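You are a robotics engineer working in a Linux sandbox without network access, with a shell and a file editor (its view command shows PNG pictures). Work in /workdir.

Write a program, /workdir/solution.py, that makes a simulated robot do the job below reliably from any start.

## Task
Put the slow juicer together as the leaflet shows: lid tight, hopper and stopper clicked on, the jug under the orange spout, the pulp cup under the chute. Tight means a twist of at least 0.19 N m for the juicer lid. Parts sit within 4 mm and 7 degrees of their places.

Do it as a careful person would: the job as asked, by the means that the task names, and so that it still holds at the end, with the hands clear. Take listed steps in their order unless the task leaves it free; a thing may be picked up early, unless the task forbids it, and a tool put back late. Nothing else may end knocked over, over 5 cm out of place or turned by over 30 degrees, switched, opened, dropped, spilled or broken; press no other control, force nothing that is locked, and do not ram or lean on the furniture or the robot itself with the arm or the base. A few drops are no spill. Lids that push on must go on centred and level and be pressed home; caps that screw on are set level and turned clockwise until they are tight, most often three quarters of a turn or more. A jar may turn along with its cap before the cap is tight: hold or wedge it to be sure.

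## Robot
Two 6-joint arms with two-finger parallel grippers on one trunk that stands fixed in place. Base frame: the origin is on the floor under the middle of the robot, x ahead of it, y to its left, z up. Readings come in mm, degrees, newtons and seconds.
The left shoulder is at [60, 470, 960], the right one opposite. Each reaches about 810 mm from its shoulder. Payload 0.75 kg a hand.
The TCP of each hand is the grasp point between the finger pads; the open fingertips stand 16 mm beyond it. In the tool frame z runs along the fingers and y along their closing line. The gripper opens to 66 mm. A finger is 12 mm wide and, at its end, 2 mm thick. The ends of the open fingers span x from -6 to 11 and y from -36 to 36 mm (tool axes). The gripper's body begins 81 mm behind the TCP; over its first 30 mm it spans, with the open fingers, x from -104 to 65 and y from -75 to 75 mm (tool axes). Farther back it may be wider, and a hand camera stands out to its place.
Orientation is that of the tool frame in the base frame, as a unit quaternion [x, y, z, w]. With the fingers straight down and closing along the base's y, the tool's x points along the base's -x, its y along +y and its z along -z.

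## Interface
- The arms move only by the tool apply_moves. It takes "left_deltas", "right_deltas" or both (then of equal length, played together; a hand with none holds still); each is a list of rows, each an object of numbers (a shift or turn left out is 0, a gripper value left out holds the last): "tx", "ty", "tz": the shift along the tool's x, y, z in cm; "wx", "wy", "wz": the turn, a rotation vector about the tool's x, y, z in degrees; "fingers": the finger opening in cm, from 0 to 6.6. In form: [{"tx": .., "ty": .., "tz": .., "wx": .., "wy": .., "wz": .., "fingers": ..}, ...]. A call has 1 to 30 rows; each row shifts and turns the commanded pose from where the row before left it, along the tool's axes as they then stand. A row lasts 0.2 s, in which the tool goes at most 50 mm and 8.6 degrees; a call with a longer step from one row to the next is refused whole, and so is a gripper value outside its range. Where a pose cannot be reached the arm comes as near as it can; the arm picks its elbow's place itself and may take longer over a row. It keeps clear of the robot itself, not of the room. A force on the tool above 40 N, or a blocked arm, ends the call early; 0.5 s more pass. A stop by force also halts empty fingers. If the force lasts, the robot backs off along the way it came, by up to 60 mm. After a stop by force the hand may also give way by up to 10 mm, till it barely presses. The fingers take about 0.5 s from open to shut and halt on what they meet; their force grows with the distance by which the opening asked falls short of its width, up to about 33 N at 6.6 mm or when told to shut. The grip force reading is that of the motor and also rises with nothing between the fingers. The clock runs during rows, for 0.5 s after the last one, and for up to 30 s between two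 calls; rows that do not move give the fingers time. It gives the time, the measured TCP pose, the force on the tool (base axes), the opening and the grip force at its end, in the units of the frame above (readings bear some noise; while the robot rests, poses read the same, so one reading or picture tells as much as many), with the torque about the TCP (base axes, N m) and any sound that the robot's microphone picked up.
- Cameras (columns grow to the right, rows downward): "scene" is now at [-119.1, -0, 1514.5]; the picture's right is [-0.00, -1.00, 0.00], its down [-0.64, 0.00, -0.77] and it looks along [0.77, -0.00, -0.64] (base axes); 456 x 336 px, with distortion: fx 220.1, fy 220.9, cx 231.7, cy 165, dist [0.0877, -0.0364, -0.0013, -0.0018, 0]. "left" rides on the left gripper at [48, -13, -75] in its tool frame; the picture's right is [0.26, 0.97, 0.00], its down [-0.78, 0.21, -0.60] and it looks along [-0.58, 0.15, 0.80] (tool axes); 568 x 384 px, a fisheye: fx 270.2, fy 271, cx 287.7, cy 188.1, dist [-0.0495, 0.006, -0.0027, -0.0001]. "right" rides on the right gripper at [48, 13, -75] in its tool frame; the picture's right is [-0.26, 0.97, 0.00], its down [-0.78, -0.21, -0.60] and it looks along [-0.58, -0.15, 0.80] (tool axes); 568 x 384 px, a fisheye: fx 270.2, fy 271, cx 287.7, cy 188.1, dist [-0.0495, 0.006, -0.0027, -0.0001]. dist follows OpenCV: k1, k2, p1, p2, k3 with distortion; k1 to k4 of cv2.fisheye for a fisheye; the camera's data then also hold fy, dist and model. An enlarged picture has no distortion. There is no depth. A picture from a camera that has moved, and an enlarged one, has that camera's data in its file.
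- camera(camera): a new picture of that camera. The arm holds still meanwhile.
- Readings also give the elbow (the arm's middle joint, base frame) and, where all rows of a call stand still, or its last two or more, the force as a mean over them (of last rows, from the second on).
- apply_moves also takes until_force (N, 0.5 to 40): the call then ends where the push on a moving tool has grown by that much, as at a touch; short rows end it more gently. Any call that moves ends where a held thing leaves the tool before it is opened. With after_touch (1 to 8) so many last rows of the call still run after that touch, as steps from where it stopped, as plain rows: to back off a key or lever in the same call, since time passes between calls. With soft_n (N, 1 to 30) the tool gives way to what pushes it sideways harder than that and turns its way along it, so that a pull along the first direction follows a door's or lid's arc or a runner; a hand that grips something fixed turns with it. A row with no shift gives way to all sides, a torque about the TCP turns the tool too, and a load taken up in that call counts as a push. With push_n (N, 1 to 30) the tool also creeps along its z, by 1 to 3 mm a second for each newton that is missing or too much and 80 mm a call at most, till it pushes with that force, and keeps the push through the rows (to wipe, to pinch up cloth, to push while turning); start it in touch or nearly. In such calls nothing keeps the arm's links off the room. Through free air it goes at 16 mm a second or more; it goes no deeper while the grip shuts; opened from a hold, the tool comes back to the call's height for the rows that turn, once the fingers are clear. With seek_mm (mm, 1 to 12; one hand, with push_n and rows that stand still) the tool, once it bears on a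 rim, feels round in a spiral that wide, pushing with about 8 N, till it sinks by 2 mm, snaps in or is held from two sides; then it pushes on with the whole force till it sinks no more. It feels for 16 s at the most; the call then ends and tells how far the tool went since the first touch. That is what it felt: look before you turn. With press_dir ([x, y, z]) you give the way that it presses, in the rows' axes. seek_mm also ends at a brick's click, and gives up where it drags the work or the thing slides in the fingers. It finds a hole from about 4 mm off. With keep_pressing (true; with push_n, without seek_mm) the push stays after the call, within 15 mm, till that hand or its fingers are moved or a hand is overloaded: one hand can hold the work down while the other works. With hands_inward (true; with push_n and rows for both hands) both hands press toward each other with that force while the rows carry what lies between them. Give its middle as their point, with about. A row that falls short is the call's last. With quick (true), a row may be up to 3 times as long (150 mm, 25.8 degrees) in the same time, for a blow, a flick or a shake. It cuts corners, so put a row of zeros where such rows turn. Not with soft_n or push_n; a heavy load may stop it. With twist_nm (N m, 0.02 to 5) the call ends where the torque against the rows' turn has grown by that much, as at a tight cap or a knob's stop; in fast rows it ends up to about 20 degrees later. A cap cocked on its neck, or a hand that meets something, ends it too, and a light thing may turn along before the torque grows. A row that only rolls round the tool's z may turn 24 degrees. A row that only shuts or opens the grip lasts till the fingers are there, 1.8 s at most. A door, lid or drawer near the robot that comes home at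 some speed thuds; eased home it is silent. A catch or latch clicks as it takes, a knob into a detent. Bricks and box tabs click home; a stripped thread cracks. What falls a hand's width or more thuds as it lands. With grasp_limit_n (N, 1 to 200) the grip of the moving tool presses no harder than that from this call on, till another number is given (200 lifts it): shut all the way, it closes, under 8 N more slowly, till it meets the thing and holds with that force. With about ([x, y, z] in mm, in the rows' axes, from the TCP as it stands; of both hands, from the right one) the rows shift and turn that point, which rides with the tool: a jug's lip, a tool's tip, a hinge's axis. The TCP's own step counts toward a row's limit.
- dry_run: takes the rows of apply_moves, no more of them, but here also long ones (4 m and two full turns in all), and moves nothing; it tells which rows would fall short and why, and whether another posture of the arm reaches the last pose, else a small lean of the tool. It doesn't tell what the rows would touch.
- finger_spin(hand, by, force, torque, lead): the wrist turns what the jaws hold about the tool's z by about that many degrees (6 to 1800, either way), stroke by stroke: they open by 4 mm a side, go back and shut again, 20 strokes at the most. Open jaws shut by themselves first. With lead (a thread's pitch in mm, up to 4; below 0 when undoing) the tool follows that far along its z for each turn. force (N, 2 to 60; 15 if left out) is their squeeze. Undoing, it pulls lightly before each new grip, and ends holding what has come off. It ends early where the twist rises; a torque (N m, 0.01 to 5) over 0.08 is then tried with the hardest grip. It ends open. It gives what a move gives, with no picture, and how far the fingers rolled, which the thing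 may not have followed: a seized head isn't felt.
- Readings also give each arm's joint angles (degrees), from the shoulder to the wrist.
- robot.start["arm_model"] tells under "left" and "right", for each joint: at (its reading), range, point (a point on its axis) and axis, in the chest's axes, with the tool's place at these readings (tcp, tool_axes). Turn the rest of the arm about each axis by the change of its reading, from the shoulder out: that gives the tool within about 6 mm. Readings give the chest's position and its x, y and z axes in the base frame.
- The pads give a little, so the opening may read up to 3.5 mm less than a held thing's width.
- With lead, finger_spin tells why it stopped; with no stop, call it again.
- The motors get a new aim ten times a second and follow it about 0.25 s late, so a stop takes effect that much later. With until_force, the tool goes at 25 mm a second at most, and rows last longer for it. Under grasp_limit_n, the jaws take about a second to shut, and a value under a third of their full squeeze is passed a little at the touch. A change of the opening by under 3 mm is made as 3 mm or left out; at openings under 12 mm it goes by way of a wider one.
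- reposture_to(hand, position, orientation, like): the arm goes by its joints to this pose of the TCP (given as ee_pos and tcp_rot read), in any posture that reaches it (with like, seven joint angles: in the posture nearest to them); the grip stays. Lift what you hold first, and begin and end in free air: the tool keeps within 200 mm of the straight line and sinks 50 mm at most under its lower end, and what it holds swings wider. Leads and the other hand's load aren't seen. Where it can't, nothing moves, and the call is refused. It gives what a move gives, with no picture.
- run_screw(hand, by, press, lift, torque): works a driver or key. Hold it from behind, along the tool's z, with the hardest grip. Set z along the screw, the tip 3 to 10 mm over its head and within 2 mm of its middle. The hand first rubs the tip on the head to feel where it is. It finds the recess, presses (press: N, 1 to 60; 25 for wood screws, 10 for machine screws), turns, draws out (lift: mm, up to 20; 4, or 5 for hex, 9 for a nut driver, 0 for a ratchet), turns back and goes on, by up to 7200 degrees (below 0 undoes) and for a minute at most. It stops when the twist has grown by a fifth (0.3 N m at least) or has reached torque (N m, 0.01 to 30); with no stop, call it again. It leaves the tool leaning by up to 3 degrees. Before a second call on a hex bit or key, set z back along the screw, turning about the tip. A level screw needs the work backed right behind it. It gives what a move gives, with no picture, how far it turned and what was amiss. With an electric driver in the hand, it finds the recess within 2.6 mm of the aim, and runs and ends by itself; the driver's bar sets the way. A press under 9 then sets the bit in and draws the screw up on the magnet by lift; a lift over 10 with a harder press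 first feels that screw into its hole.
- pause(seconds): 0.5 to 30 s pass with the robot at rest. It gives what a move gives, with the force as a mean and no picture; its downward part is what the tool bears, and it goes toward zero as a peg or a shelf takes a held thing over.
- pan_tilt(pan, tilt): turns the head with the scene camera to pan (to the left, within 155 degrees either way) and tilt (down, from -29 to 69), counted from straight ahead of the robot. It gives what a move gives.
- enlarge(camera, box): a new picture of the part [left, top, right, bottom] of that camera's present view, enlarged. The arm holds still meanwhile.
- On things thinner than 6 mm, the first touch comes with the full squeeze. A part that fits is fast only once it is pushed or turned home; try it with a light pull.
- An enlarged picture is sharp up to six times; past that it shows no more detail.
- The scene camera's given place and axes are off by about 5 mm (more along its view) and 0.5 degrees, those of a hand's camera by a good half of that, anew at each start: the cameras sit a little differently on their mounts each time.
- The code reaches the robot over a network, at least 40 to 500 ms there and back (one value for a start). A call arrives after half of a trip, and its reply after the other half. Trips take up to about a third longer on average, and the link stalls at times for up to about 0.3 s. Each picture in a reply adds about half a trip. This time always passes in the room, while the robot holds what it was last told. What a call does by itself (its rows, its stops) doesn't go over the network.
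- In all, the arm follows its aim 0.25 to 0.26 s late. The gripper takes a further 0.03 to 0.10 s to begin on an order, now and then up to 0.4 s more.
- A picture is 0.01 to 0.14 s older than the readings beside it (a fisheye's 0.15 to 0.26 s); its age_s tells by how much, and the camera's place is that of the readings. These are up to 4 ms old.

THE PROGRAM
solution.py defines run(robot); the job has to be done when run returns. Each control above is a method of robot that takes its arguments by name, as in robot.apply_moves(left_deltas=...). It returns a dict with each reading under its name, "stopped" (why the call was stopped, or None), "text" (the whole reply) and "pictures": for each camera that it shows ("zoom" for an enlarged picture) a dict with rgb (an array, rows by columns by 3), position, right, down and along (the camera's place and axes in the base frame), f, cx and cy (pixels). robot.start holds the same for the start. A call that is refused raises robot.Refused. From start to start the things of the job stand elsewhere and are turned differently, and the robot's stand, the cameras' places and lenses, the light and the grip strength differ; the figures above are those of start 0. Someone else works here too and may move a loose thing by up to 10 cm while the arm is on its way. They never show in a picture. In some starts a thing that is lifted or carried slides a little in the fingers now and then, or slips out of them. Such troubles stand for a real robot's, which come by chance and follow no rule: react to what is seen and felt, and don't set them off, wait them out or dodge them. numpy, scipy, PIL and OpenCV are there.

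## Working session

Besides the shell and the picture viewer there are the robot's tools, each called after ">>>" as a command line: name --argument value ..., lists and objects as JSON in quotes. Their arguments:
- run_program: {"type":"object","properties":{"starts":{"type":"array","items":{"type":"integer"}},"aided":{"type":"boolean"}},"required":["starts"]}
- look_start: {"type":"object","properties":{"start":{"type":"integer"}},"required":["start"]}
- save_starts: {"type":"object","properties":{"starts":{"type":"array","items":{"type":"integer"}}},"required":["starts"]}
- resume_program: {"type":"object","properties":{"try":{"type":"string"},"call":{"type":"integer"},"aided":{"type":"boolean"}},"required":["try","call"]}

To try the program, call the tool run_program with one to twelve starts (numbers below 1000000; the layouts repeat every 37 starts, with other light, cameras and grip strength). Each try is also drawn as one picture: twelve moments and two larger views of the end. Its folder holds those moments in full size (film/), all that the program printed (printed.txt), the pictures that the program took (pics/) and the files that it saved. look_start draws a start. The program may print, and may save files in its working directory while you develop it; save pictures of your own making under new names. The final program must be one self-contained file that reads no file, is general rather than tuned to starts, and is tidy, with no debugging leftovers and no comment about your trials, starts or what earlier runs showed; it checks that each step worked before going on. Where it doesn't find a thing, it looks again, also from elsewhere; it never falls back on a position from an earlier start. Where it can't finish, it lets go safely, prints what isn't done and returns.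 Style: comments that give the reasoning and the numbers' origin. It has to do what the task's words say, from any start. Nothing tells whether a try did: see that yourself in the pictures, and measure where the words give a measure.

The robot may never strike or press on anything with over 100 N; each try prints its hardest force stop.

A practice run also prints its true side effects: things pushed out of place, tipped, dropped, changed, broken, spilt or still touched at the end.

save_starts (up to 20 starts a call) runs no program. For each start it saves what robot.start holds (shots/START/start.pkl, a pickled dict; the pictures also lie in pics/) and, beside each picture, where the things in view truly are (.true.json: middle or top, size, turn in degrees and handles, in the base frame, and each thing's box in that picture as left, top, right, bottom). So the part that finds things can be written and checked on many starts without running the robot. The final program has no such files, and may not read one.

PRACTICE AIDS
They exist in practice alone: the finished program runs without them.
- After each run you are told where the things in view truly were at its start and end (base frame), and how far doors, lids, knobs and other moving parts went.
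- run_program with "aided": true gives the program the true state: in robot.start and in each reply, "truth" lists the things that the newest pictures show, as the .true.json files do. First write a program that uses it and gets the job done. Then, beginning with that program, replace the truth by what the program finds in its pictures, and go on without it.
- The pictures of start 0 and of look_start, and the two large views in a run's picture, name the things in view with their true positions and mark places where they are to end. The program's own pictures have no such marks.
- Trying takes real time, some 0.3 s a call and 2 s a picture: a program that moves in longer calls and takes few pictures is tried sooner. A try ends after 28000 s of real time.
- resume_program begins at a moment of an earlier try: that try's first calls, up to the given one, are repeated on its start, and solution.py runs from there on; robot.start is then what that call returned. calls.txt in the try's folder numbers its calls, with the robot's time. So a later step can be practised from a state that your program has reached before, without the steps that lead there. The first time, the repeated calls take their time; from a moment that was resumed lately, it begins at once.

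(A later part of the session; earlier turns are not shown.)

```bash
cd /workdir && ls && wc -l src/*.py && cat src/c_arm.py
```

```text
__pycache__
ba.py
ba2.py
build.py
dbg.py
dev.py
ed.py
exp.py
fake.py
ff.sh
fitarm.py
fitfinger.py
harness.py
lg.sh
lint.py
lst.py
models0.py
mont.py
off.py
override.py
ovl.py
pics
py
runs
see.py
sends.py
shots
show.py
solution.py
src
start0
tmp
trace_job.py
   430 src/a_geo.py
   115 src/b_parts.py
   333 src/c_arm.py
   199 src/d_eyes.py
   184 src/d_find.py
   227 src/e_plan.py
   301 src/f_moves.py
   398 src/g_job.py
    12 src/z_log.py
  2199 total
from src.b_parts import *
# ----------------------------------------------------------------------------
# What is believed. The errors of the arms and the cameras and the places of the
# things share one covariance, so that every picture improves all of them.
# ----------------------------------------------------------------------------

class Trouble(Exception):
    """A step did not go as planned."""


def six(mm, degrees):
    return np.repeat([mm, degrees], 3).astype(float)


class Belief:
    def __init__(self):
        self.x, self.cov = np.zeros(0), np.zeros((0, 0))

    def add(self, sd):
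        slot = slice(len(self.x), len(self.x) + len(sd))
        self.x, self.cov = np.pad(self.x, (0, len(sd))), np.pad(self.cov, (0, len(sd)))
        self.loosen(slot, sd)
        return slot

    def loosen(self, slot, sd, keep=1.0):
        """Lets these values drift by sd; only the share `keep` of what was known of them stays."""
        self.x[slot] *= keep
        self.cov[slot] *= keep
        self.cov[:, slot] *= keep
        self.cov[slot, slot] += np.diag(np.square(sd))

    def tell(self, rows, miss, sd):
        """Takes in that rows @ x is `miss` more than believed, give or take sd."""
        gain = self.cov @ rows.T @ np.linalg.inv(rows @ self.cov @ rows.T + np.diag(np.square(sd)))
        self.x, self.cov = self.x + gain @ miss, self.cov - gain @ rows @ self.cov


class Body:
    """A thing, a finger or a camera. It stands in the room or rides on an arm (its parent)."""

    def __init__(self, belief, name, shape=None):
        self.belief, self.name, self.shape = belief, name, shape
        self.slot = belief.add(np.zeros(6))
        self.parent = self.local = None
        self.support = 0.0  # the share of its edges that the last look at it confirmed

    def put(self, M, sd):
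        self.parent, self.local = None, M
        self.belief.loosen(self.slot, sd, keep=0)

    def forget(self):
        self.parent = self.local = None

    def ride(self, parent):
        """Goes over to another parent. Where it is, and how surely, stays the same."""
        M, before, change = self.pose, self.motion(), np.eye(len(self.belief.x))
        self.parent, self.local = parent, inv(parent.pose) @ M if parent else M
        self.belief.x[self.slot] = 0
        after = self.motion()
        change[self.slot] += np.linalg.solve(after[:, self.slot], before - after)
        self.belief.cov = change @ self.belief.cov @ change.T

    def shake(self, sd, about=None):
        """Allows that it has shifted and turned by sd, about its foot or a point in its parent's frame."""
        A = carry(np.zeros(3) if about is None else about - self.relative[:3, 3]) * sd
        self.belief.cov[self.slot, self.slot] += A @ A.T

    def settle(self, M, sd):
        """Takes in that it has come to rest at M in its parent's frame."""
        self.belief.tell(np.eye(len(self.belief.x))[self.slot], gap(self.relative, M), sd)

    @property
    def known(self):
        return self.local is not None and (not isinstance(self.parent, Body) or self.parent.known)

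    @property
    def relative(self):
        if self.local is None:
            raise Trouble(f"the {self.name} is not where it was")
        return nudged(self.local, self.belief.x[self.slot])

    @property
    def pose(self):
        return self.parent.pose @ self.relative if self.parent else self.relative

    def motion(self):
        """How the believed values move this body: 6 rows, a twist about the origin."""
        rows = self.parent.motion() if self.parent else np.zeros((6, len(self.belief.x)))
        R = self.parent.pose[:3, :3] if self.parent else np.eye(3)
        rows[:, self.slot] = carry(self.pose[:3, 3]) @ np.kron(np.eye(2), R)
        return rows


# ----------------------------------------------------------------------------
# The arms. Angles used here: the arm's azimuth, the upper arm from the vertical,
# the elbow from straight, and the wrist's roll, pitch and roll.
# ----------------------------------------------------------------------------

AXES = np.s_[np.arange(6), :3, [2, 1, 1, 2, 1, 2]]  # picks each joint's axis from the stack of their frames


class Arm:
    # Inside the joints' ranges, and away from the straight elbow and wrist, where the arm is hard to steer.
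    LOW, HIGH = np.array([-165, -70, 14, -135, 8, -170]), np.array([165, 80, 158, 135, 120, 170])
    # Friction holds each joint this far short of its aim (measured by moving to and fro in small steps).
    DRAG = np.array([0.17, 0.95, 0.45, 0.27, 0.32, 0.22])
    # A joint comes to rest this far from where it is sent, since it sticks and slips (the scatter of small steps).
    JERK = np.array([0.09, 0.14, 0.35, 0.22, 0.22, 0.18])
    # N m for each degree that a joint is kept from its aim (measured by pressing a fingertip on the board).
    STIFFNESS = np.array([2.0, 4.3, 4.5, 1.0, 2.3, 0.6])
    # Play in the gears, which the readings do not show (the scatter left when the hand camera checks them).
    PLAY = np.array([0.12, 0.15, 0.2, 0.3, 0.3, 0.3])

    def __init__(self, robot, side, belief):
        self.robot, self.side, self.belief = robot, side, belief
        model = robot.start["arm_model"][side]
        joints = np.array([*model["point"], model["tcp"]]) + robot.start["chest position"]
        self.shoulder = joints[1]
        self.links = norm(joints[[3, 5, 7]] - joints[[1, 3, 5]])
        q = self.angles(pose(np.transpose(model["tool_axes"]), joints[7]))
        self.sense = np.sign(np.sum(np.delete(model["axis"], 2, 0) * np.array(self.frames(q))[AXES], 1))
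        self.zero = q - self.sense * np.delete(model["at"], 2)
        # The true tool is off the read one by an offset in each joint, the play, and a shift and lean of the whole.
        self.offset, self.play = belief.add([1, 1.5, 1.5, 2.5, 3, 2.5]), belief.add(self.PLAY)
        self.stand = belief.add([10, 6, 6, 0.4, 0.7, 0.2])
        self.fingers = {s: Body(belief, "finger", FINGERS[s]) for s in FINGERS}
        self.camera, self.held, self.taken_from, self.snapped = Body(belief, side), None, None, False
        self.read(robot.start)
        self.aim, self.bias, self.drag = self.q.copy(), np.zeros(6), self.DRAG.copy()
        self.lag_cov = np.array([np.diag([0.3, 0.2 * d]) ** 2 for d in self.DRAG])
        self.camera.parent = self
        self.camera.local = inv(self.tool(self.q)) @ View(robot.start["pictures"][side]).pose
        belief.loosen(self.camera.slot, six(3, 0.3))

    def read(self, reply):
        # The angles are read to 0.1 degree, which is 1 mm at the tool; the TCP's reading is ten times finer.
        q, tcp = self.sense * np.delete(reply[self.side + "_joint angles"], 2) + self.zero, reply[self.side + "_ee_pos"]
        levers = (self.tool(q + 0.01 * np.eye(6)) - self.tool(q))[:, :3, 3].T / 0.01
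        self.q = q + levers.T @ np.linalg.solve(levers @ levers.T + 4 * np.eye(3), tcp - self.tool(q)[:3, 3])
        self.opening = reply[self.side + "_finger_gap"]
        LOG3(self, reply)
        for s, finger in self.fingers.items():
            finger.parent, finger.local = self, pose(p=(0, s * self.opening / 2, 0))

    def frames(self, q):
        """The frame after each joint, and the tool's."""
        q, M, out = np.asarray(q, float), pose(p=self.shoulder), []
        for k, (axis, length) in enumerate(zip((2, 1, 1, 2, 1, 2), (0, *self.links[:2], 0, 0, self.links[2]))):
            out.append(M @ hinge(axis, q[..., k]))
            M = out[-1] @ pose(p=length * UP)
        return out + [M]

    def tool(self, q):
        return self.frames(q)[-1]

    def angles(self, H):
        """The angles that put the tool at H (or at a stack of poses), elbow up."""
        upper, fore, hand = self.links
        w = H[..., :3, 3] - hand * H[..., :3, 2] - self.shoulder
        cos = (norm(w) ** 2 - upper ** 2 - fore ** 2) / (2 * upper * fore)
        elbow = np.arccos(np.clip(cos, -1, 1))
        rise = np.arctan2(norm(w[..., :2]), w[..., 2]) - np.arctan2(fore * np.sin(elbow), upper + fore * np.cos(elbow))
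        q = np.degrees([np.arctan2(w[..., 1], w[..., 0]), rise, elbow])
        W = hinge(1, -q[1] - q[2]) @ spin(-q[0]) @ H
        wrist = np.degrees([np.arctan2(W[..., 1, 2], W[..., 0, 2]), np.arccos(np.clip(W[..., 2, 2], -1, 1)),
                            np.arctan2(W[..., 2, 1], -W[..., 2, 0])])
        return np.moveaxis(np.concatenate([q, wrist]), 0, -1)

    def errors(self):
        x, base = self.belief.x, pose(p=self.shoulder)
        return x[self.offset] + x[self.play], nudged(base, x[self.stand]) @ inv(base)

    def true(self, q):
        """Where the tool is believed to be when the arm reads q."""
        joints, stand = self.errors()
        return stand @ self.tool(q + joints)

    def reading_for(self, H, spare=0):
        """What the arm has to read for the tool truly to be at H, and whether it gets there with degrees to spare."""
        joints, stand = self.errors()
        q = self.angles(inv(stand) @ H)
        low, high = self.LOW + spare * np.array([1, 1, 3, 1, 1, 1]), self.HIGH - spare
        return q - joints, np.all((q - joints > low) & (q - joints < high), -1) & (q[..., 2] > 5)

    @property
    def pose(self):
        return self.true(self.q)

    def jacobian(self):
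        """The twist about the origin that one degree of each joint gives."""
        joints, stand = self.errors()
        frames = stand @ np.array(self.frames(self.q + joints)[:6])
        axes = frames[AXES]
        return np.c_[np.radians(np.cross(frames[:, :3, 3], axes)), axes].T

    def motion(self):
        rows = np.zeros((6, len(self.belief.x)))
        rows[:, self.offset] = rows[:, self.play] = self.jacobian()
        rows[:, self.stand] = carry(self.shoulder)
        return rows

    def burden(self, q):
        """How hard the shoulder works: 0 near the body, 1 at a reach of 710 mm. Its sag and friction grow with it."""
        return (max(norm(self.tool(q)[:2, 3] - self.shoulder[:2]) - 330, 0) / 380) ** 2

    def friction(self, q):
        return self.drag * [1, 1 + 0.6 * self.burden(q), 1, 1, 1, 1]

    def lag(self, q, way):
        """Reading less aim for joints that last moved in the given ways: their sag, and their friction."""
        return np.array([0, 0.2 + 1.6 * self.burden(q), 0.05, 0, 0.15, 0]) + self.bias - way * self.friction(q)

    def learn_lag(self, aim, way, moved):
        """After a free move, the joints that were driven tell how they sag and how large their friction is."""
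        miss = self.q - aim - self.lag(self.q, way)
        for j in np.nonzero(way)[0]:
            row, cov = np.array([1, -way[j]]), self.lag_cov[j] + np.diag([0.1 + 0.004 * moved[j], 0.005]) ** 2
            gain = cov @ row / (row @ cov @ row + 0.15 ** 2)
            self.bias[j] += gain[0] * miss[j]
            self.drag[j] = np.clip(self.drag[j] + gain[1] * miss[j], 0.6 * self.DRAG[j], 2 * self.DRAG[j])
            self.lag_cov[j] = cov - np.outer(gain, row @ cov)

    def send(self, rows, **options):
        """One call of apply_moves. Tells why it ended early, if it did."""
        before = self.q
        reply = self.robot.apply_moves(**{self.side + "_deltas": rows}, **options)
        self.read(reply)
        self.snapped |= "snap" in reply["text"]
        keep = 0.98 * np.exp(-np.abs(self.q - before).max() / 40)
        self.belief.loosen(self.play, self.PLAY * np.sqrt(1 - keep ** 2), keep)
        cut = reply["stopped"] or ("out of reach" if "out of reach" in reply["text"] else None)
        if cut:  # the robot now aims at the pose that it read at the stop, which was a little earlier
            self.aim = self.q - self.lag(self.q, 0)
            self.lag_cov[:, 0, 0] += self.drag ** 2
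        return cut

    def steps(self, aims, **options):
        """Sends rows that take the robot's aim through these angles. Tells why they ended early, if they did."""
        poses = [self.tool(self.aim)]
        for a, b in zip([self.aim] + aims, aims):  # a row may go 50 mm
            poses += list(self.tool(np.linspace(a, b, int(stride(self.tool(a), self.tool(b)) / 44) + 2)[1:]))
        rows, self.aim = [row_between(A, B) for A, B in zip(poses, poses[1:])], aims[-1].copy()
        for k in range(0, len(rows), 30):
            cut = self.send(rows[k:k + 30], **options)
            if cut:
                return cut
        return None

    def run(self, path, pace=30, touching=False, **options):
        """Moves so that the arm reads the angles of the path in turn, at `pace` mm a row.

        Every joint is aimed past its goal by its lag. One that has no way to go is left as it sticks. In free air
        the friction's share is taken back at the end, or the joints would creep on.
        """
        aims, last, since, driven = [self.aim], self.q, self.q, np.zeros(6)
        for goal in path:
            way = np.where(np.abs(goal - since) > 0.05, np.sign(goal - since), 0)
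            driven, since = np.where(way != 0, way, driven), np.where(way != 0, goal, since)
            count = int(stride(self.tool(last), self.tool(goal)) / pace) + 1
            for q in np.linspace(last, goal, count + 1)[1:]:
                aims.append(np.where(way != 0, q - self.lag(q, way), aims[-1]))
            last = goal
        before, end = self.q, aims[-1]
        tail = [end] if touching else [end] * 3 + [end - driven * self.friction(last)]
        cut = self.steps(aims[1:] + tail, **options)
        if not cut and not touching:
            self.learn_lag(end, driven, np.abs(self.q - before))
        return cut

    def relax(self):
        """Aims at where the arm is, so that it no longer pushes on what it touches."""
        return self.steps([self.q - self.lag(self.q, 0)])

    def line(self, *goals, step=12):
        """The readings along straight lines through these true poses."""
        A, path = self.pose, []
        for B in goals:
            count = int(stride(A, B) / step) + 1
            path += [nudged(A, gap(A, B) * k / count) for k in range(1, count + 1)]
            A = B
        q, fine = self.reading_for(np.array(path))
        if not fine[-1] or np.abs(np.diff(np.vstack([self.q, q]), axis=0)).max() > 40:
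            raise Trouble(f"the {self.side} hand cannot reach")
        return q

    def miss(self, H, point):
        """The twist, about a point that rides on the tool, that would take the tool to H."""
        twist = gap(self.pose, H)
        twist[:3] = apply(H, point) - apply(self.pose, point)
        return twist

    def steer(self, H, point, caution):
        """The readings for a short step that brings a point of the tool to its place at H.

        A joint jerks whenever it moves, so beside the shoulder only those are used that gain more than their jerk
        (times `caution`) costs. The elbow jerks too much to be of use.
        """
        slack = six(0.3, 1.5)
        J, miss = carry(-apply(self.pose, point)) @ self.jacobian() / slack[:, None], self.miss(H, point) / slack
        options = []
        for used in itertools.product((0, 1), [1], [0], (0, 1), (0, 1), (0, 1)):
            A = J * used
            step = np.linalg.solve(A.T @ A + np.eye(6) / 4 ** 2, A.T @ miss)
            options.append((np.sum((A @ step - miss) ** 2) + np.sum((caution * self.JERK * A) ** 2), step))
        return self.q + min(options, key=lambda option: option[0])[1]

    def pressing(self, H, point, force):
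        """Readings past H by what each joint gives under a force (base axes) at a point that rides on the tool.

        A plain step downward would push mostly along the fingers, where the arm is stiffest, and shove the work aside.
        """
        levers = (carry(-apply(H, point)) @ self.jacobian())[:3]
        return self.reading_for(H)[0] + np.degrees(force @ levers) / 1000 / self.STIFFNESS

    def grip(self, opening, rows=2, **options):
        return self.send([{"fingers": opening / 10}] + [{"tx": 0}] * rows, **options)

    def limbs(self):
        """Upper arm and forearm, as far as they hide things or are in the way."""
        joints, stand = self.errors()
        frames = self.frames(self.q + joints)
        return Shape(Wire(apply(stand, [frames[k][:3, 3] for k in (1, 2, 4)]), 42))


def stride(A, B):
    """The size of a step in mm; a degree counts 5.5 mm, about as in the limits of a row."""
    twist = gap(A, B)
    return max(norm(twist[:3]), 5.5 * norm(twist[3:]))


def row_between(A, B):
    step = inv(A) @ B
    return dict(zip(("tx", "ty", "tz", "wx", "wy", "wz"), map(float, [*step[:3, 3] / 10, *rotvec(step[:3, :3])])))
```

```bash
cd /workdir && cat src/e_plan.py
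```

```text
from src.d_find import *
# ----------------------------------------------------------------------------
# Planning: clearance, ways through the air, and how to take and set down a part.
# ----------------------------------------------------------------------------

PAD = np.array([2.0, 0, 10])  # the middle of the fingers' contact, in the tool frame
TURNS = np.arange(0, 360, 15)
HOVER = 55  # from this far off a part is looked at before the fingers go round it


def hand_points(opening):
    """Points on the hand: dense at the fingertips, sparser farther up."""
    fingers = [np.vstack([P[P[:, 2] > -20], Q[Q[:, 2] <= -20]]) + (0, s * opening / 2, 0)
               for s in FINGERS for P, Q in [(FINGERS[s].skin(4), FINGERS[s].skin(10))]]
    return np.vstack([HAND.skin(18), *fingers])


def strain(q):
    """How awkward a posture is: a stretched elbow jerks, and joints near their ends leave no room to correct."""
    over = np.maximum(np.array([-140, -50, 50, -40, 35, -140]) - q, 0) + np.maximum(q - [140, 65, 140, 40, 105, 140], 0)
    return np.sum((over / [15, 10, 16, 45, 15, 18]) ** 2, -1) + (q[..., 3] / 70) ** 2


def trespass(holds, side, border):
    """The cost of each hold for the hand's reaching over the line y = border from the left (1) or the right (-1)."""
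    return (np.maximum(side * (border - apply(holds, HAND.skin(18))[..., 1]), 0).max(-1) / 8) ** 2


@dataclass
class Transfer:
    """One way to take a part and set it down."""

    arm: Arm
    grasp: np.ndarray   # the tool in the part's frame
    turn: float         # by how much the part ends turned about its axis from the goal's pose
    cost: float


class Planner:
    def __init__(self, arms, things):
        self.arms, self.things = arms, things
        self.lost = {}  # where each thing was that has gone missing since the last survey

    def hazes(self):
        return [(HAZE, pose(p=place * [1, 1, 0])) for name, place in self.lost.items() if not self.things[name].known]

    def obstacles(self, arm, skip=()):
        out = [(b.shape, b.pose) for b in self.things.values()
               if b.known and b.name not in skip and not (arm.held and arm.held in (b, b.parent))]
        for other in self.arms:
            if other is not arm:
                out += [(HAND, other.pose), (other.limbs(), np.eye(4))]
                out += [(finger.shape, finger.pose) for finger in other.fingers.values()]
        return out + [(LEAFLET, self.things["board"].pose), (BEAM, np.eye(4))] + self.hazes()

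    def room(self, P, obstacles, most=25):
        """The least distance of each set of points (sets, n, 3) from the table and the obstacles, up to `most`."""
        flat = P.reshape(-1, 3)
        least = np.minimum(flat[:, 2] - self.things["board"].pose[2, 3], most)
        columns = np.ascontiguousarray(flat.T)
        low, high = columns.min(1), columns.max(1)
        for shape, M in obstacles:
            middle, half = apply(M, shape.middle), np.abs(M[:3, :3]) @ (shape.box[1] - shape.middle) + most
            if np.all((middle + half > low) & (middle - half < high)):
                k = np.nonzero(np.all(np.abs(columns - middle[:, None]) < half[:, None], 0))[0]
                if len(k):
                    least[k] = np.minimum(least[k], shape.dist(apply(inv(M), flat[k])))
        return least.reshape(P.shape[:-1]).min(-1)

    def clearance(self, arm, q, points, obstacles):
        """The same for the forearm and for points that ride on the tool, at each of a stack of readings."""
        frames = arm.frames(q)
        forearm = apply(frames[2], np.linspace(0, arm.links[1], 8)[:, None] * UP)
        return np.minimum(self.room(apply(arm.true(q), points), obstacles), self.room(forearm, obstacles, 70) - 45)

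    @staticmethod
    def carried(arm):
        """Points on the hand and on what it holds, in the tool frame."""
        load = [apply(arm.held.relative, arm.held.shape.skin(9))] if arm.held else []
        return np.vstack([hand_points(arm.opening), *load])

    def route(self, arm, goal):
        """A way to the readings `goal`: up, across and down, as low as keeps 25 mm from everything."""
        points, obstacles = self.carried(arm), self.obstacles(arm)
        ends = self.clearance(arm, np.array([arm.q, goal]), points, obstacles)
        if ends[1] < 5: LOG('   ROUTE END', ends)
        if ends[1] < -2:
            raise Trouble(f"there is no room for the {arm.side} hand")

        def raised(q, mm, veer):
            H = arm.true(q)
            straight, fine = arm.reading_for(shifted(H, mm * UP))
            swing = np.degrees(mm / max(norm(H[:2, 3] - arm.shoulder[:2]), 250))
            q = straight if fine and straight[2] > 30 else q + [0, -swing, 0, 0, swing, 0]
            return np.clip(q + [veer * swing, 0, 0, 0, 0, 0], arm.LOW, arm.HIGH)

        @functools.cache
        def ascent(end, mm):
            """Two corners on the way up from one end. It veers aside if that keeps it farther from things."""
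            ways = [np.array([raised((arm.q, goal)[end], mm * k / 4, veer) for k in (1, 2, 3, 4)])
                    for veer in (0, 0.2, -0.2)]
            free = [self.clearance(arm, way, points, obstacles).min() for way in ways]
            return list(ways[np.argmax(np.add(free, [2, 0, 0]))][1::2])

        best, lifts = None, (0, 30, 60, 100, 150, 210, 290)
        for a, b in sorted(itertools.product(lifts, lifts), key=sum):
            if best and best[0] < 0.25 * (a + b):
                break
            corners = [arm.q, *ascent(0, a), *ascent(1, b)[::-1], goal]
            q = np.vstack([np.linspace(u, v, int(stride(arm.tool(u), arm.tool(v)) / 18) + 2)[1:]
                           for u, v in zip(corners, corners[1:])])
            if np.min(arm.links[:2] @ np.sin(np.radians([q[:, 1], q[:, 1] + q[:, 2]]))) < 120:
                continue  # with the wrist over the shoulder the arm would swing round
            place = arm.tool(np.vstack([arm.q, q]))[:, :3, 3]
            gone = np.cumsum(norm(np.diff(place, axis=0)))
            wanted, least = (np.minimum(np.minimum(first + rate * gone, last + rate * (gone[-1] - gone)), most)
                             for (first, last), rate, most in ((ends, 0.2, 25), (np.minimum(ends, ends / 2), 0.04, 12)))
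            free = self.clearance(arm, q, points, obstacles)
            cost = 0.25 * (a + b) + 12 * np.maximum(wanted - free, 0).max()
            if np.all(free > least - 2) and (best is None or cost < best[0]):
                best = cost, corners[1:]
        if best is None:
            raise Trouble(f"no free way for the {arm.side} hand")
        return best[1]

    @staticmethod
    def holds(part):
        """Tool poses in the part's frame (variant, turn round its axis), and what speaks against each variant.

        The fingers close across the wall or the axis; the hand may pitch about that line. Pitched forward, its
        camera looks in under the part and the arm reaches farther.
        """
        pitches = np.arange(-70, 71, 10) if part.radius else np.arange(-100, 101, 10)
        variants = [(side, pitch) for side in ((1, -1) if part.radius else (1,)) for pitch in pitches]
        poses = [pose(p=(0, side * part.radius, part.height)) @ hinge(0, -side * part.taper) @ hinge(1, 180 - pitch)
                 @ pose(p=-PAD) for side, pitch in variants]
        return spin(TURNS) @ np.array(poses)[:, None], np.array([((pitch - 20) / 30) ** 2 for _, pitch in variants])

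    @staticmethod
    def way_in(name, M):
        """A part is come at along its axis, but from above if it lies and is taken round its middle."""
        return M[:3, 2] if lean(M) < 40 or PARTS[name].radius else UP

    def transfer(self, arm, name, start, goal, seated, wish=None, bound=60):
        """The best way for this arm to bring a part from one pose to another; None if all cost more than `bound`.

        A round part may be turned freely on the way. `wish` gives a further cost of each hold at the goal.
        """
        part, shape = PARTS[name], SHAPES[name]
        holds, awkward = self.holds(part)
        (drop, lead), others = (part.drop, part.lead) if seated else (0, 0), self.obstacles(arm, skip=[name])
        readings, costs = [], []
        for M, rises in ((start, (0, 12, 30, HOVER)), (goal, np.linspace(drop, max(lead + 30, 45), 4))):
            poses = np.array([shifted(M @ holds, r * self.way_in(name, M)) for r in rises])
            (q, fine), cramped = arm.reading_for(poses, 1.5), ~arm.reading_for(poses, 5)[1].all(0)
            readings.append(q)
            costs.append(np.where(fine.all(0), (strain(q[0]) + strain(q[-1])) / 2 + 4 * cramped, np.inf))
        if seated and name == "auger":  # it must be free to turn by 30 degrees either way
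            low = np.where(fine[0], strain(q[0]), np.inf)
            costs[1] = (costs[1] + np.max([np.roll(low, k, 1) for k in range(-2, 3)], 0)) / 2
        keyed = np.where(wrap(TURNS[None] - TURNS[:, None], part.period or 1) == 0, 0, np.inf)
        total = awkward[:, None, None] + costs[0][:, :, None] + costs[1][:, None, :] + keyed
        if wish:
            total += wish(holds)[:, None, :]
        total += (np.abs(readings[0][0][:, :, None, 5] - readings[1][0][:, None, :, 5]) / 150) ** 2
        hands = hand_points(min(part.width + 24, 66)), hand_points(part.width + 10)

        @functools.cache
        def tightness(end, variant, turn):
            """The cost of want of room at one end."""
            if shape.dist(apply(holds[variant, turn], hands[0])).min() < 2:
                return np.inf
            q = readings[end][:, variant, turn]
            free = self.clearance(arm, q, hands[end], others)
            free[0] *= 1 if end and seated else 2  # the fingertips come near the ground in any case
            free = free.min()
            if free > 0.5:
                way_out = np.array([shifted(arm.true(q[-1]), mm * UP) for mm in (30, 60, 90, 120)])
                free = min(free, self.room(apply(way_out, hands[end]), others).min() - 4)
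            if end and seated:  # there the neighbours are near by design, and the hand is guided by the part
                return np.inf if free < 0.5 else 0 if drop else (max(10 - free, 0) / 4) ** 2
            return np.inf if free < 0.5 else (max(20 - free, 0) / 5) ** 2

        best = None
        for k in np.argsort(total, axis=None):
            variant, a, b = np.unravel_index(k, total.shape)
            cost = total[variant, a, b]
            if cost >= bound:
                break
            if cost + tightness(0, variant, a) < bound:
                cost += tightness(0, variant, a) + tightness(1, variant, b)
                if cost < bound:
                    best, bound = Transfer(arm, holds[variant, a], TURNS[b] - TURNS[a], cost), cost
        return best

    def best(self, arms, *job, bound=60):
        """The cheapest transfer by any of these arms, or None."""
        ways = [self.transfer(arm, *job, bound=bound) for arm in arms]
        return min(filter(None, ways), key=lambda way: way.cost, default=None)

    def spots(self, name, arms, keep_free, lying):
        """Free places on the board for a part, as poses; roomy ones that these arms reach with ease come first."""
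        board, size = self.things["board"], SHAPES[name].reach if lying else np.abs(SHAPES[name].box[:, :2]).max()
        xs, ys = (board.shape.box[:, k] + [size + 8, -size - 7] for k in (0, 1))
        places = apply(board.pose, grid(xs, ys, 25) + board.shape.box[1] * UP)
        taken = [(b.shape, b.pose) for b in self.things.values() if b.known and b.name not in ("board", name)]
        P = np.vstack([apply(M, shape.skin(12)) for shape, M in taken + keep_free + self.hazes()])
        room = norm(places[:, None, :2] - P[:, :2]).min(1) - size
        far = sum(np.maximum(norm(places[:, :2] - arm.shoulder[:2]) - 480, 0) ** 2 / 150 for arm in arms)
        way = norm(places - self.things[name].pose[:3, 3])
        order = np.argsort(far + 0.2 * way - 4 * np.minimum(room, 45))
        return [pose(p=places[k]) for k in order if room[k] > 14 and way[k] > 50]

    def stroke(self, arm):
        """The best way for this arm to turn the lid: its cost, the hold, and the turns between which it can swing."""
        lid, (holds, _) = self.things["lid"].pose, self.holds(PARTS["lid"])
        points, others, best = hand_points(66), self.obstacles(arm, skip=["lid"]), (np.inf, None, None)
        for hold in holds[10:17]:  # pitched by 0 to 60 degrees
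            q, fine = arm.reading_for(lid @ hold, 4)
            fine &= arm.reading_for(shifted(lid @ hold, 40 * UP), 2)[1]
            cost = np.where(fine & (self.clearance(arm, q, points, others) > 6), strain(q), np.inf)
            for first, count in itertools.product(range(len(TURNS)), range(3, 8)):
                k = (first - np.arange(count + 1)) % len(TURNS)
                if np.abs(np.diff(q[k], axis=0)).max() < 40:
                    option = cost[k].max() + 30 / count, hold[first], TURNS[count]
                    best = min(best, option, key=lambda o: o[0])
        return best
```

```bash
cd /workdir && cat src/f_moves.py
```

```text
from src.e_plan import *
# ----------------------------------------------------------------------------
# Handling: finding, taking and setting down
# ----------------------------------------------------------------------------

# How far a hand moves the bowl by holding it: on the motor it has 3 degrees of play, and it lifts on one side.
SWAY = np.array([1.2, 1.2, 1.5, 1.5, 1.5, 2.5])


class Hands:
    def __init__(self, robot):
        self.robot, self.belief = robot, Belief()
        self.arms = [Arm(robot, side, self.belief) for side in ("left", "right")]
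        self.things = {name: Body(self.belief, name, shape) for name, shape in SHAPES.items()}
        self.eyes = Eyes(robot, self.belief, self.arms, self.things)
        self.planner = Planner(self.arms, self.things)
        self.steadied = None  # the part that a hand holds still in its place

    def home(self, arm):
        """The readings at which an arm is out of the way and its camera has the juicer in view from the side."""
        side = np.sign(arm.shoulder[1])
        return arm.angles(pose(p=(310, 500 * side, 1060)) @ spin(-88 * side) @ hinge(1, 142))

    def move(self, arm, path, pace=30, **options):
        cut = arm.run(path, pace, **options)
        if cut and arm.held and "left the tool" in cut:
            body, arm.held = arm.held, None
            self.lose(body)
            raise Trouble(f"the {body.name} slipped out of the fingers")
        if cut:
            raise Trouble(f"the {arm.side} arm was stopped: {cut}")

    def lose(self, body):
        self.planner.lost[body.name] = body.pose[:3, 3]
        body.forget()

    def go(self, arm, goal):
        """Takes an arm to these readings by a free way. From beside a missing thing it first goes straight up."""
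        for _ in range(4):
            if self.planner.clearance(arm, arm.q[None], self.planner.carried(arm), self.planner.hazes())[0] < 5:
                self.draw_back(arm, UP)
        self.move(arm, self.planner.route(arm, goal), 25 if arm.held else 40)

    def travel(self, arm, H):
        goal, fine = arm.reading_for(H)
        if not fine:
            raise Trouble(f"the {arm.side} hand cannot reach")
        self.go(arm, goal)

    def rest(self, *arms):
        for arm in arms:
            if np.abs(arm.q - self.home(arm)).max() > 3:
                self.go(arm, self.home(arm))
            if arm.opening < 60:  # open fingers hide less
                arm.grip(66)

    def missing(self):
        """The things that are to be looked for. What rides on one of them is found with it."""
        return [name for name in COLOURS if self.things[name].local is None]

    def check(self, views):
        """Takes in these pictures. Tells which loose things are not where they were, and forgets those places."""
        gone = []
        for body, points in self.eyes.register(views).items():
            if body.name in COLOURS and body.parent is None and points > 40:
                if body.support < 0.4:  # it may only have been nudged
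                    self.eyes.refit(views, body, [7, 7, 0.3, 0.3, 0.3, 7])
                if body.support < FAINT:
                    gone.append(body)
                    self.lose(body)
        return gone

    def find_board(self):
        """Finds the board, which all else is reckoned from, and gives the picture of the table that showed it."""
        for tilt in (55, 45, 64):
            self.eyes.aim_head(tilt)
            whole = self.eyes.panorama()
            if Search(self.eyes, [whole]).find("board"):
                return whole
        raise Trouble("the board is not to be seen")

    def survey(self):
        """Finds all that is not known: by the head's camera, and then from above by those of the hands."""
        board = self.things["board"]
        if board.known:
            self.rest(*self.arms)
            whole = self.eyes.panorama()
            self.check([whole])
        else:
            for arm in self.arms:  # they start high above everything
                self.move(arm, [self.home(arm)], 40)
            whole = self.find_board()
        wanted = self.missing()
        for name in wanted:
            if name != "stopper":  # that is too small to be found from afar
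                Search(self.eyes, [whole]).find(name)
        for ahead, aside in ((-110, 330), (-110, 210), (0, 400), (-150, 480)):
            doubtful = [name for name in wanted if self.doubtful(name)]
            if not doubtful:
                break
            for arm in self.arms:
                side = np.sign(arm.shoulder[1])
                H = pose(p=board.pose[:3, 3] + (ahead, aside * side, 340)) @ hinge(1, 180)
                if arm.reading_for(H)[1]:
                    self.travel(arm, H)
            views = [self.eyes.picture(arm.camera) for arm in self.arms]
            self.check(views)
            for name in [name for name in COLOURS if name in doubtful + self.missing()]:
                Search(self.eyes, [whole] + views).find(name)
            wanted = self.missing()
        self.planner.lost.clear()

    def doubtful(self, name):
        """From one side alone, a faint thing or one that seems to lie is easily mistaken."""
        body = self.things[name]
        return not body.known or lean(body.pose) > 30 or body.support < 0.6

    def look(self, arm, point, aside=False):
        """Looks at a place with the hand's camera and the head's and, if asked, with the other hand's from the side."""
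        if arm.held:
            arm.held.shake(six(0.3, 0.4), PAD)
        if self.steadied:
            self.steadied.shake(SWAY / 4)
        views = [self.eyes.picture(arm.camera), self.eyes.zoom(self.eyes.head, point, 260)]
        views += [self.eyes.zoom(other.camera, point, 260) for other in self.arms if aside and other is not arm]
        for body in self.check(views):  # a thing is moved by 100 mm at most
            place = self.planner.lost[body.name]
            Search(self.eyes, [self.eyes.zoom(self.eyes.head, place, 420), views[0]], place, 115).find(body.name)
            if self.doubtful(body.name):
                body.forget()
        for sd in (3, 8):
            if arm.held and arm.held.support < 0.62:  # it may have slid in the fingers
                self.eyes.refit(views, arm.held, six(sd, 1.5 * sd), PAD)
        if self.steadied and self.steadied.support < 0.65:
            self.eyes.refit(views, self.steadied, SWAY)
        return views

    def look_closely(self, arm, body):
        """Looks at a part that is about to be taken. Tells how far off it was believed to be; None if it is gone."""
        before, part = body.pose, PARTS[body.name]
        views = self.look(arm, apply(before, body.shape.middle))
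        if body.known and body.parent is None and (body.support < 0.7 or part.period):
            # Close up it may turn out to lie or to be turned otherwise than it seemed from afar.
            Search(self.eyes, views, apply(body.pose, body.shape.middle * UP), 24).find(body.name)
        if not body.known:
            return None
        if not part.period:  # a round part has no turn of its own, so it keeps the one that was planned with
            body.local = body.local @ spin(-yaw(inv(before) @ body.pose))
        return gap(before, body.pose)

    def trim(self, arm, H, point, caution):
        """Lines up a point of the tool so that a turn of the shoulder alone takes it to its place at H.

        Tells the shoulder's angle for that, and whether the arm was moved.
        """
        for attempt in range(6):
            goal = arm.steer(H, point, caution + 0.1 * attempt)
            step = np.where(np.arange(6) == 1, arm.q, goal)
            if attempt == 5 or np.abs(step - arm.q).max() <= 0.05:
                return goal[1], attempt > 0
            self.move(arm, [step], 8)

    def take_hold(self, arm, name, grasp):
        """Shuts the fingers on a part, with the tool at `grasp` in the part's frame."""
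        body, part = self.things[name], PARTS[name]

        def at(mm):
            return shifted(body.pose @ grasp, mm * self.planner.way_in(name, body.pose))

        arm.grip(min(part.width + 24, 66))
        self.travel(arm, at(HOVER))
        if body.parent is None:
            body.shake([2, 2, 0.3, 0.3, 0.3, 0.5] if lean(body.pose) < 3 else six(2, 3))
        # From high up the hand can follow a part that was moved; with the fingers beside it, it cannot.
        for upper, lower, leeway in ((HOVER, 18, six(45, 15)), (18, 0, six(6, 8))):
            moved = self.look_closely(arm, body)
            if moved is None or norm(moved / leeway) > 1:
                raise Trouble(f"the {name} is not where it was")
            path = arm.line(at(upper), at(lower)) if norm(moved[:3]) > 6 else arm.line(at(lower))
            others = self.planner.obstacles(arm, [name])
            if self.planner.clearance(arm, path, hand_points(arm.opening), others).min() < -1:
                raise Trouble(f"there is no room for the fingers at the {name}")
            self.move(arm, path, 12)
        for _ in range(2):
            if norm(arm.miss(at(0), PAD)[:3]) > 1.5:
                self.move(arm, [arm.steer(at(0), PAD, 0.8)], 8)
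        arm.grip(0, 4)
        if not max(part.width - 4.5, 0.8) < arm.opening < part.width + 4:
            raise Trouble(f"the fingers did not shut on the {name} as they should")

    def pick(self, arm, name, grasp):
        body = self.things[name]
        self.take_hold(arm, name, grasp)
        arm.held, arm.taken_from = body, body.pose
        body.ride(arm)
        self.slide_near(arm)
        self.lift_clear(arm)
        body.shake(six(1.5, 3), PAD)
        self.look(arm, apply(body.pose, body.shape.middle))
        if body.support < FAINT:
            raise Trouble(f"the {name} did not come along")

    def slide_near(self, arm):
        """Beyond a reach of some 710 mm the shoulder cannot lift a load, so that is first slid toward it."""
        inward = (arm.shoulder - arm.held.pose[:3, 3]) * [1, 1, 0]
        excess, points = norm(inward) - 685, self.planner.carried(arm)
        if excess < 15 or lean(arm.held.pose) > 3:
            return
        options, others = [], self.planner.obstacles(arm, ["board"])
        for angle, mm in itertools.product(range(-45, 46, 15), np.linspace(10, excess, 5)):
            H = shifted(arm.pose, mm * apply(spin(angle), unit(inward)))
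            path = np.array([nudged(arm.pose, share * gap(arm.pose, H)) for share in (0.33, 0.67, 1)])
            free = self.planner.room(apply(path, points) + 12 * UP, others).min()
            if free > 3 and arm.reading_for(H)[1]:
                options.append((mm * np.cos(np.radians(angle)) + 2 * min(free, 10), H))
        if options:
            self.move(arm, arm.line(max(options, key=lambda option: option[0])[1]), 10, touching=True)

    def way_round(self, name, M):
        """The step aside that a thing at M needs before it can rise: under the bowl's outlets there are only 23 mm."""
        bowl = self.things["bowl"]
        if PARTS[name].lead or not bowl.known or lean(M) > 30:
            return None
        roofed = bowl.shape.dist(apply(inv(bowl.pose) @ shifted(M, 35 * UP), SHAPES[name].skin(6))).min() < 3
        return 75 * unit((M - bowl.pose)[:3, 3] * [1, 1, 0]) if roofed and bowl.parent else None

    def lift_clear(self, arm):
        """Goes up until the hand and what it holds are clear of all else."""
        aside = self.way_round(arm.held.name, arm.held.pose)
        if aside is not None:
            self.move(arm, arm.line(shifted(arm.pose, 6 * UP), shifted(arm.pose, 8 * UP + aside)), 10)
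        for _ in range(4):
            self.draw_back(arm, UP)
            if self.planner.clearance(arm, arm.q[None], self.planner.carried(arm), self.planner.obstacles(arm))[0] > 10:
                break

    def lower(self, arm, at, point, end, force=8):
        """Goes down in short steps to the height `end`, pressing where it sticks. Tells the height reached."""
        def height():
            return -arm.miss(at(0), point)[2]

        push = 0
        while height() > end + 1.2 and push <= force:
            before = height()
            self.move(arm, [arm.pressing(at(max(before - 5, end - 1)), point, -push * UP)], 5, touching=True)
            push = push + 4 if height() > before - 1 else max(push - 4, 0)
        return height()

    def enter(self, arm, at, point, height):
        """Lines up just above a height, by pictures from three sides, and goes 3 mm below it by the shoulder alone."""
        self.move(arm, arm.line(at(height + 8)), 10)
        for caution in (0.35, 0.6, 0.85):
            self.look(arm, apply(arm.pose, point()), aside=True)
            if abs(arm.miss(at(height + 8), point())[2]) > 4 or norm(arm.miss(at(height), point())[:2]) > 7:
                self.move(arm, arm.line(at(height + 8)), 8)
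            shoulder, moved = self.trim(arm, at(height), point(), caution)
            if not moved:
                break
        beyond = np.degrees(3 / norm(arm.pose[:2, 3] - arm.shoulder[:2]))
        self.move(arm, [np.where(np.arange(6) == 1, shoulder + beyond, arm.q)], 3, touching=True)

    def let_go(self, arm, width, way):
        """Opens the fingers a little and draws them back."""
        if arm.held:
            arm.held.ride(None)
            arm.held.shake([1.5, 1.5, 1.5, 1.5, 1.5, 2])
            arm.held = None
        arm.grip(min(width + 11, 66), 3, grasp_limit_n=200)
        self.draw_back(arm, way)

    def draw_back(self, arm, way):
        """Goes 40 mm this way; at the end of its reach the arm also comes back a little."""
        for back in (0, 8, 20, 40):
            H = shifted(arm.pose, 40 * way + back * unit(arm.shoulder - arm.pose[:3, 3]))
            if arm.reading_for(H)[1]:
                return self.move(arm, arm.line(H), 10)

    def need_room(self, arm, H, but=None):
        """Makes sure that no loose thing has come to where the hand and its load are about to go."""
        loose = [(b.shape, b.pose) for b in self.things.values()
                 if b.known and b.parent is None and b.name in PARTS and b.name != but]
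        if self.planner.room(apply(H[None], self.planner.carried(arm)), loose + self.planner.hazes())[0] < -1:
            raise Trouble(f"something is in the way of the {arm.held.name}")

    def set_down(self, arm, goal):
        """Stands what the hand holds at a free place."""
        body = arm.held

        def at(mm):
            return shifted(goal, mm * UP) @ inv(body.relative)

        self.travel(arm, at(30))
        body.shake(six(1, 2), PAD)
        self.look(arm, goal[:3, 3])
        self.need_room(arm, at(6))
        self.move(arm, arm.line(at(6)), 8)
        self.lower(arm, at, body.relative[:3, 3], 0, 4)
        arm.relax()
        self.let_go(arm, PARTS[body.name].width, self.planner.way_in(body.name, goal))
        body.settle(goal, [20, 20, 0.3, 0.3, 0.3, 20] if lean(goal) < 3 else six(20, 20))
        self.look(arm, goal[:3, 3])
```

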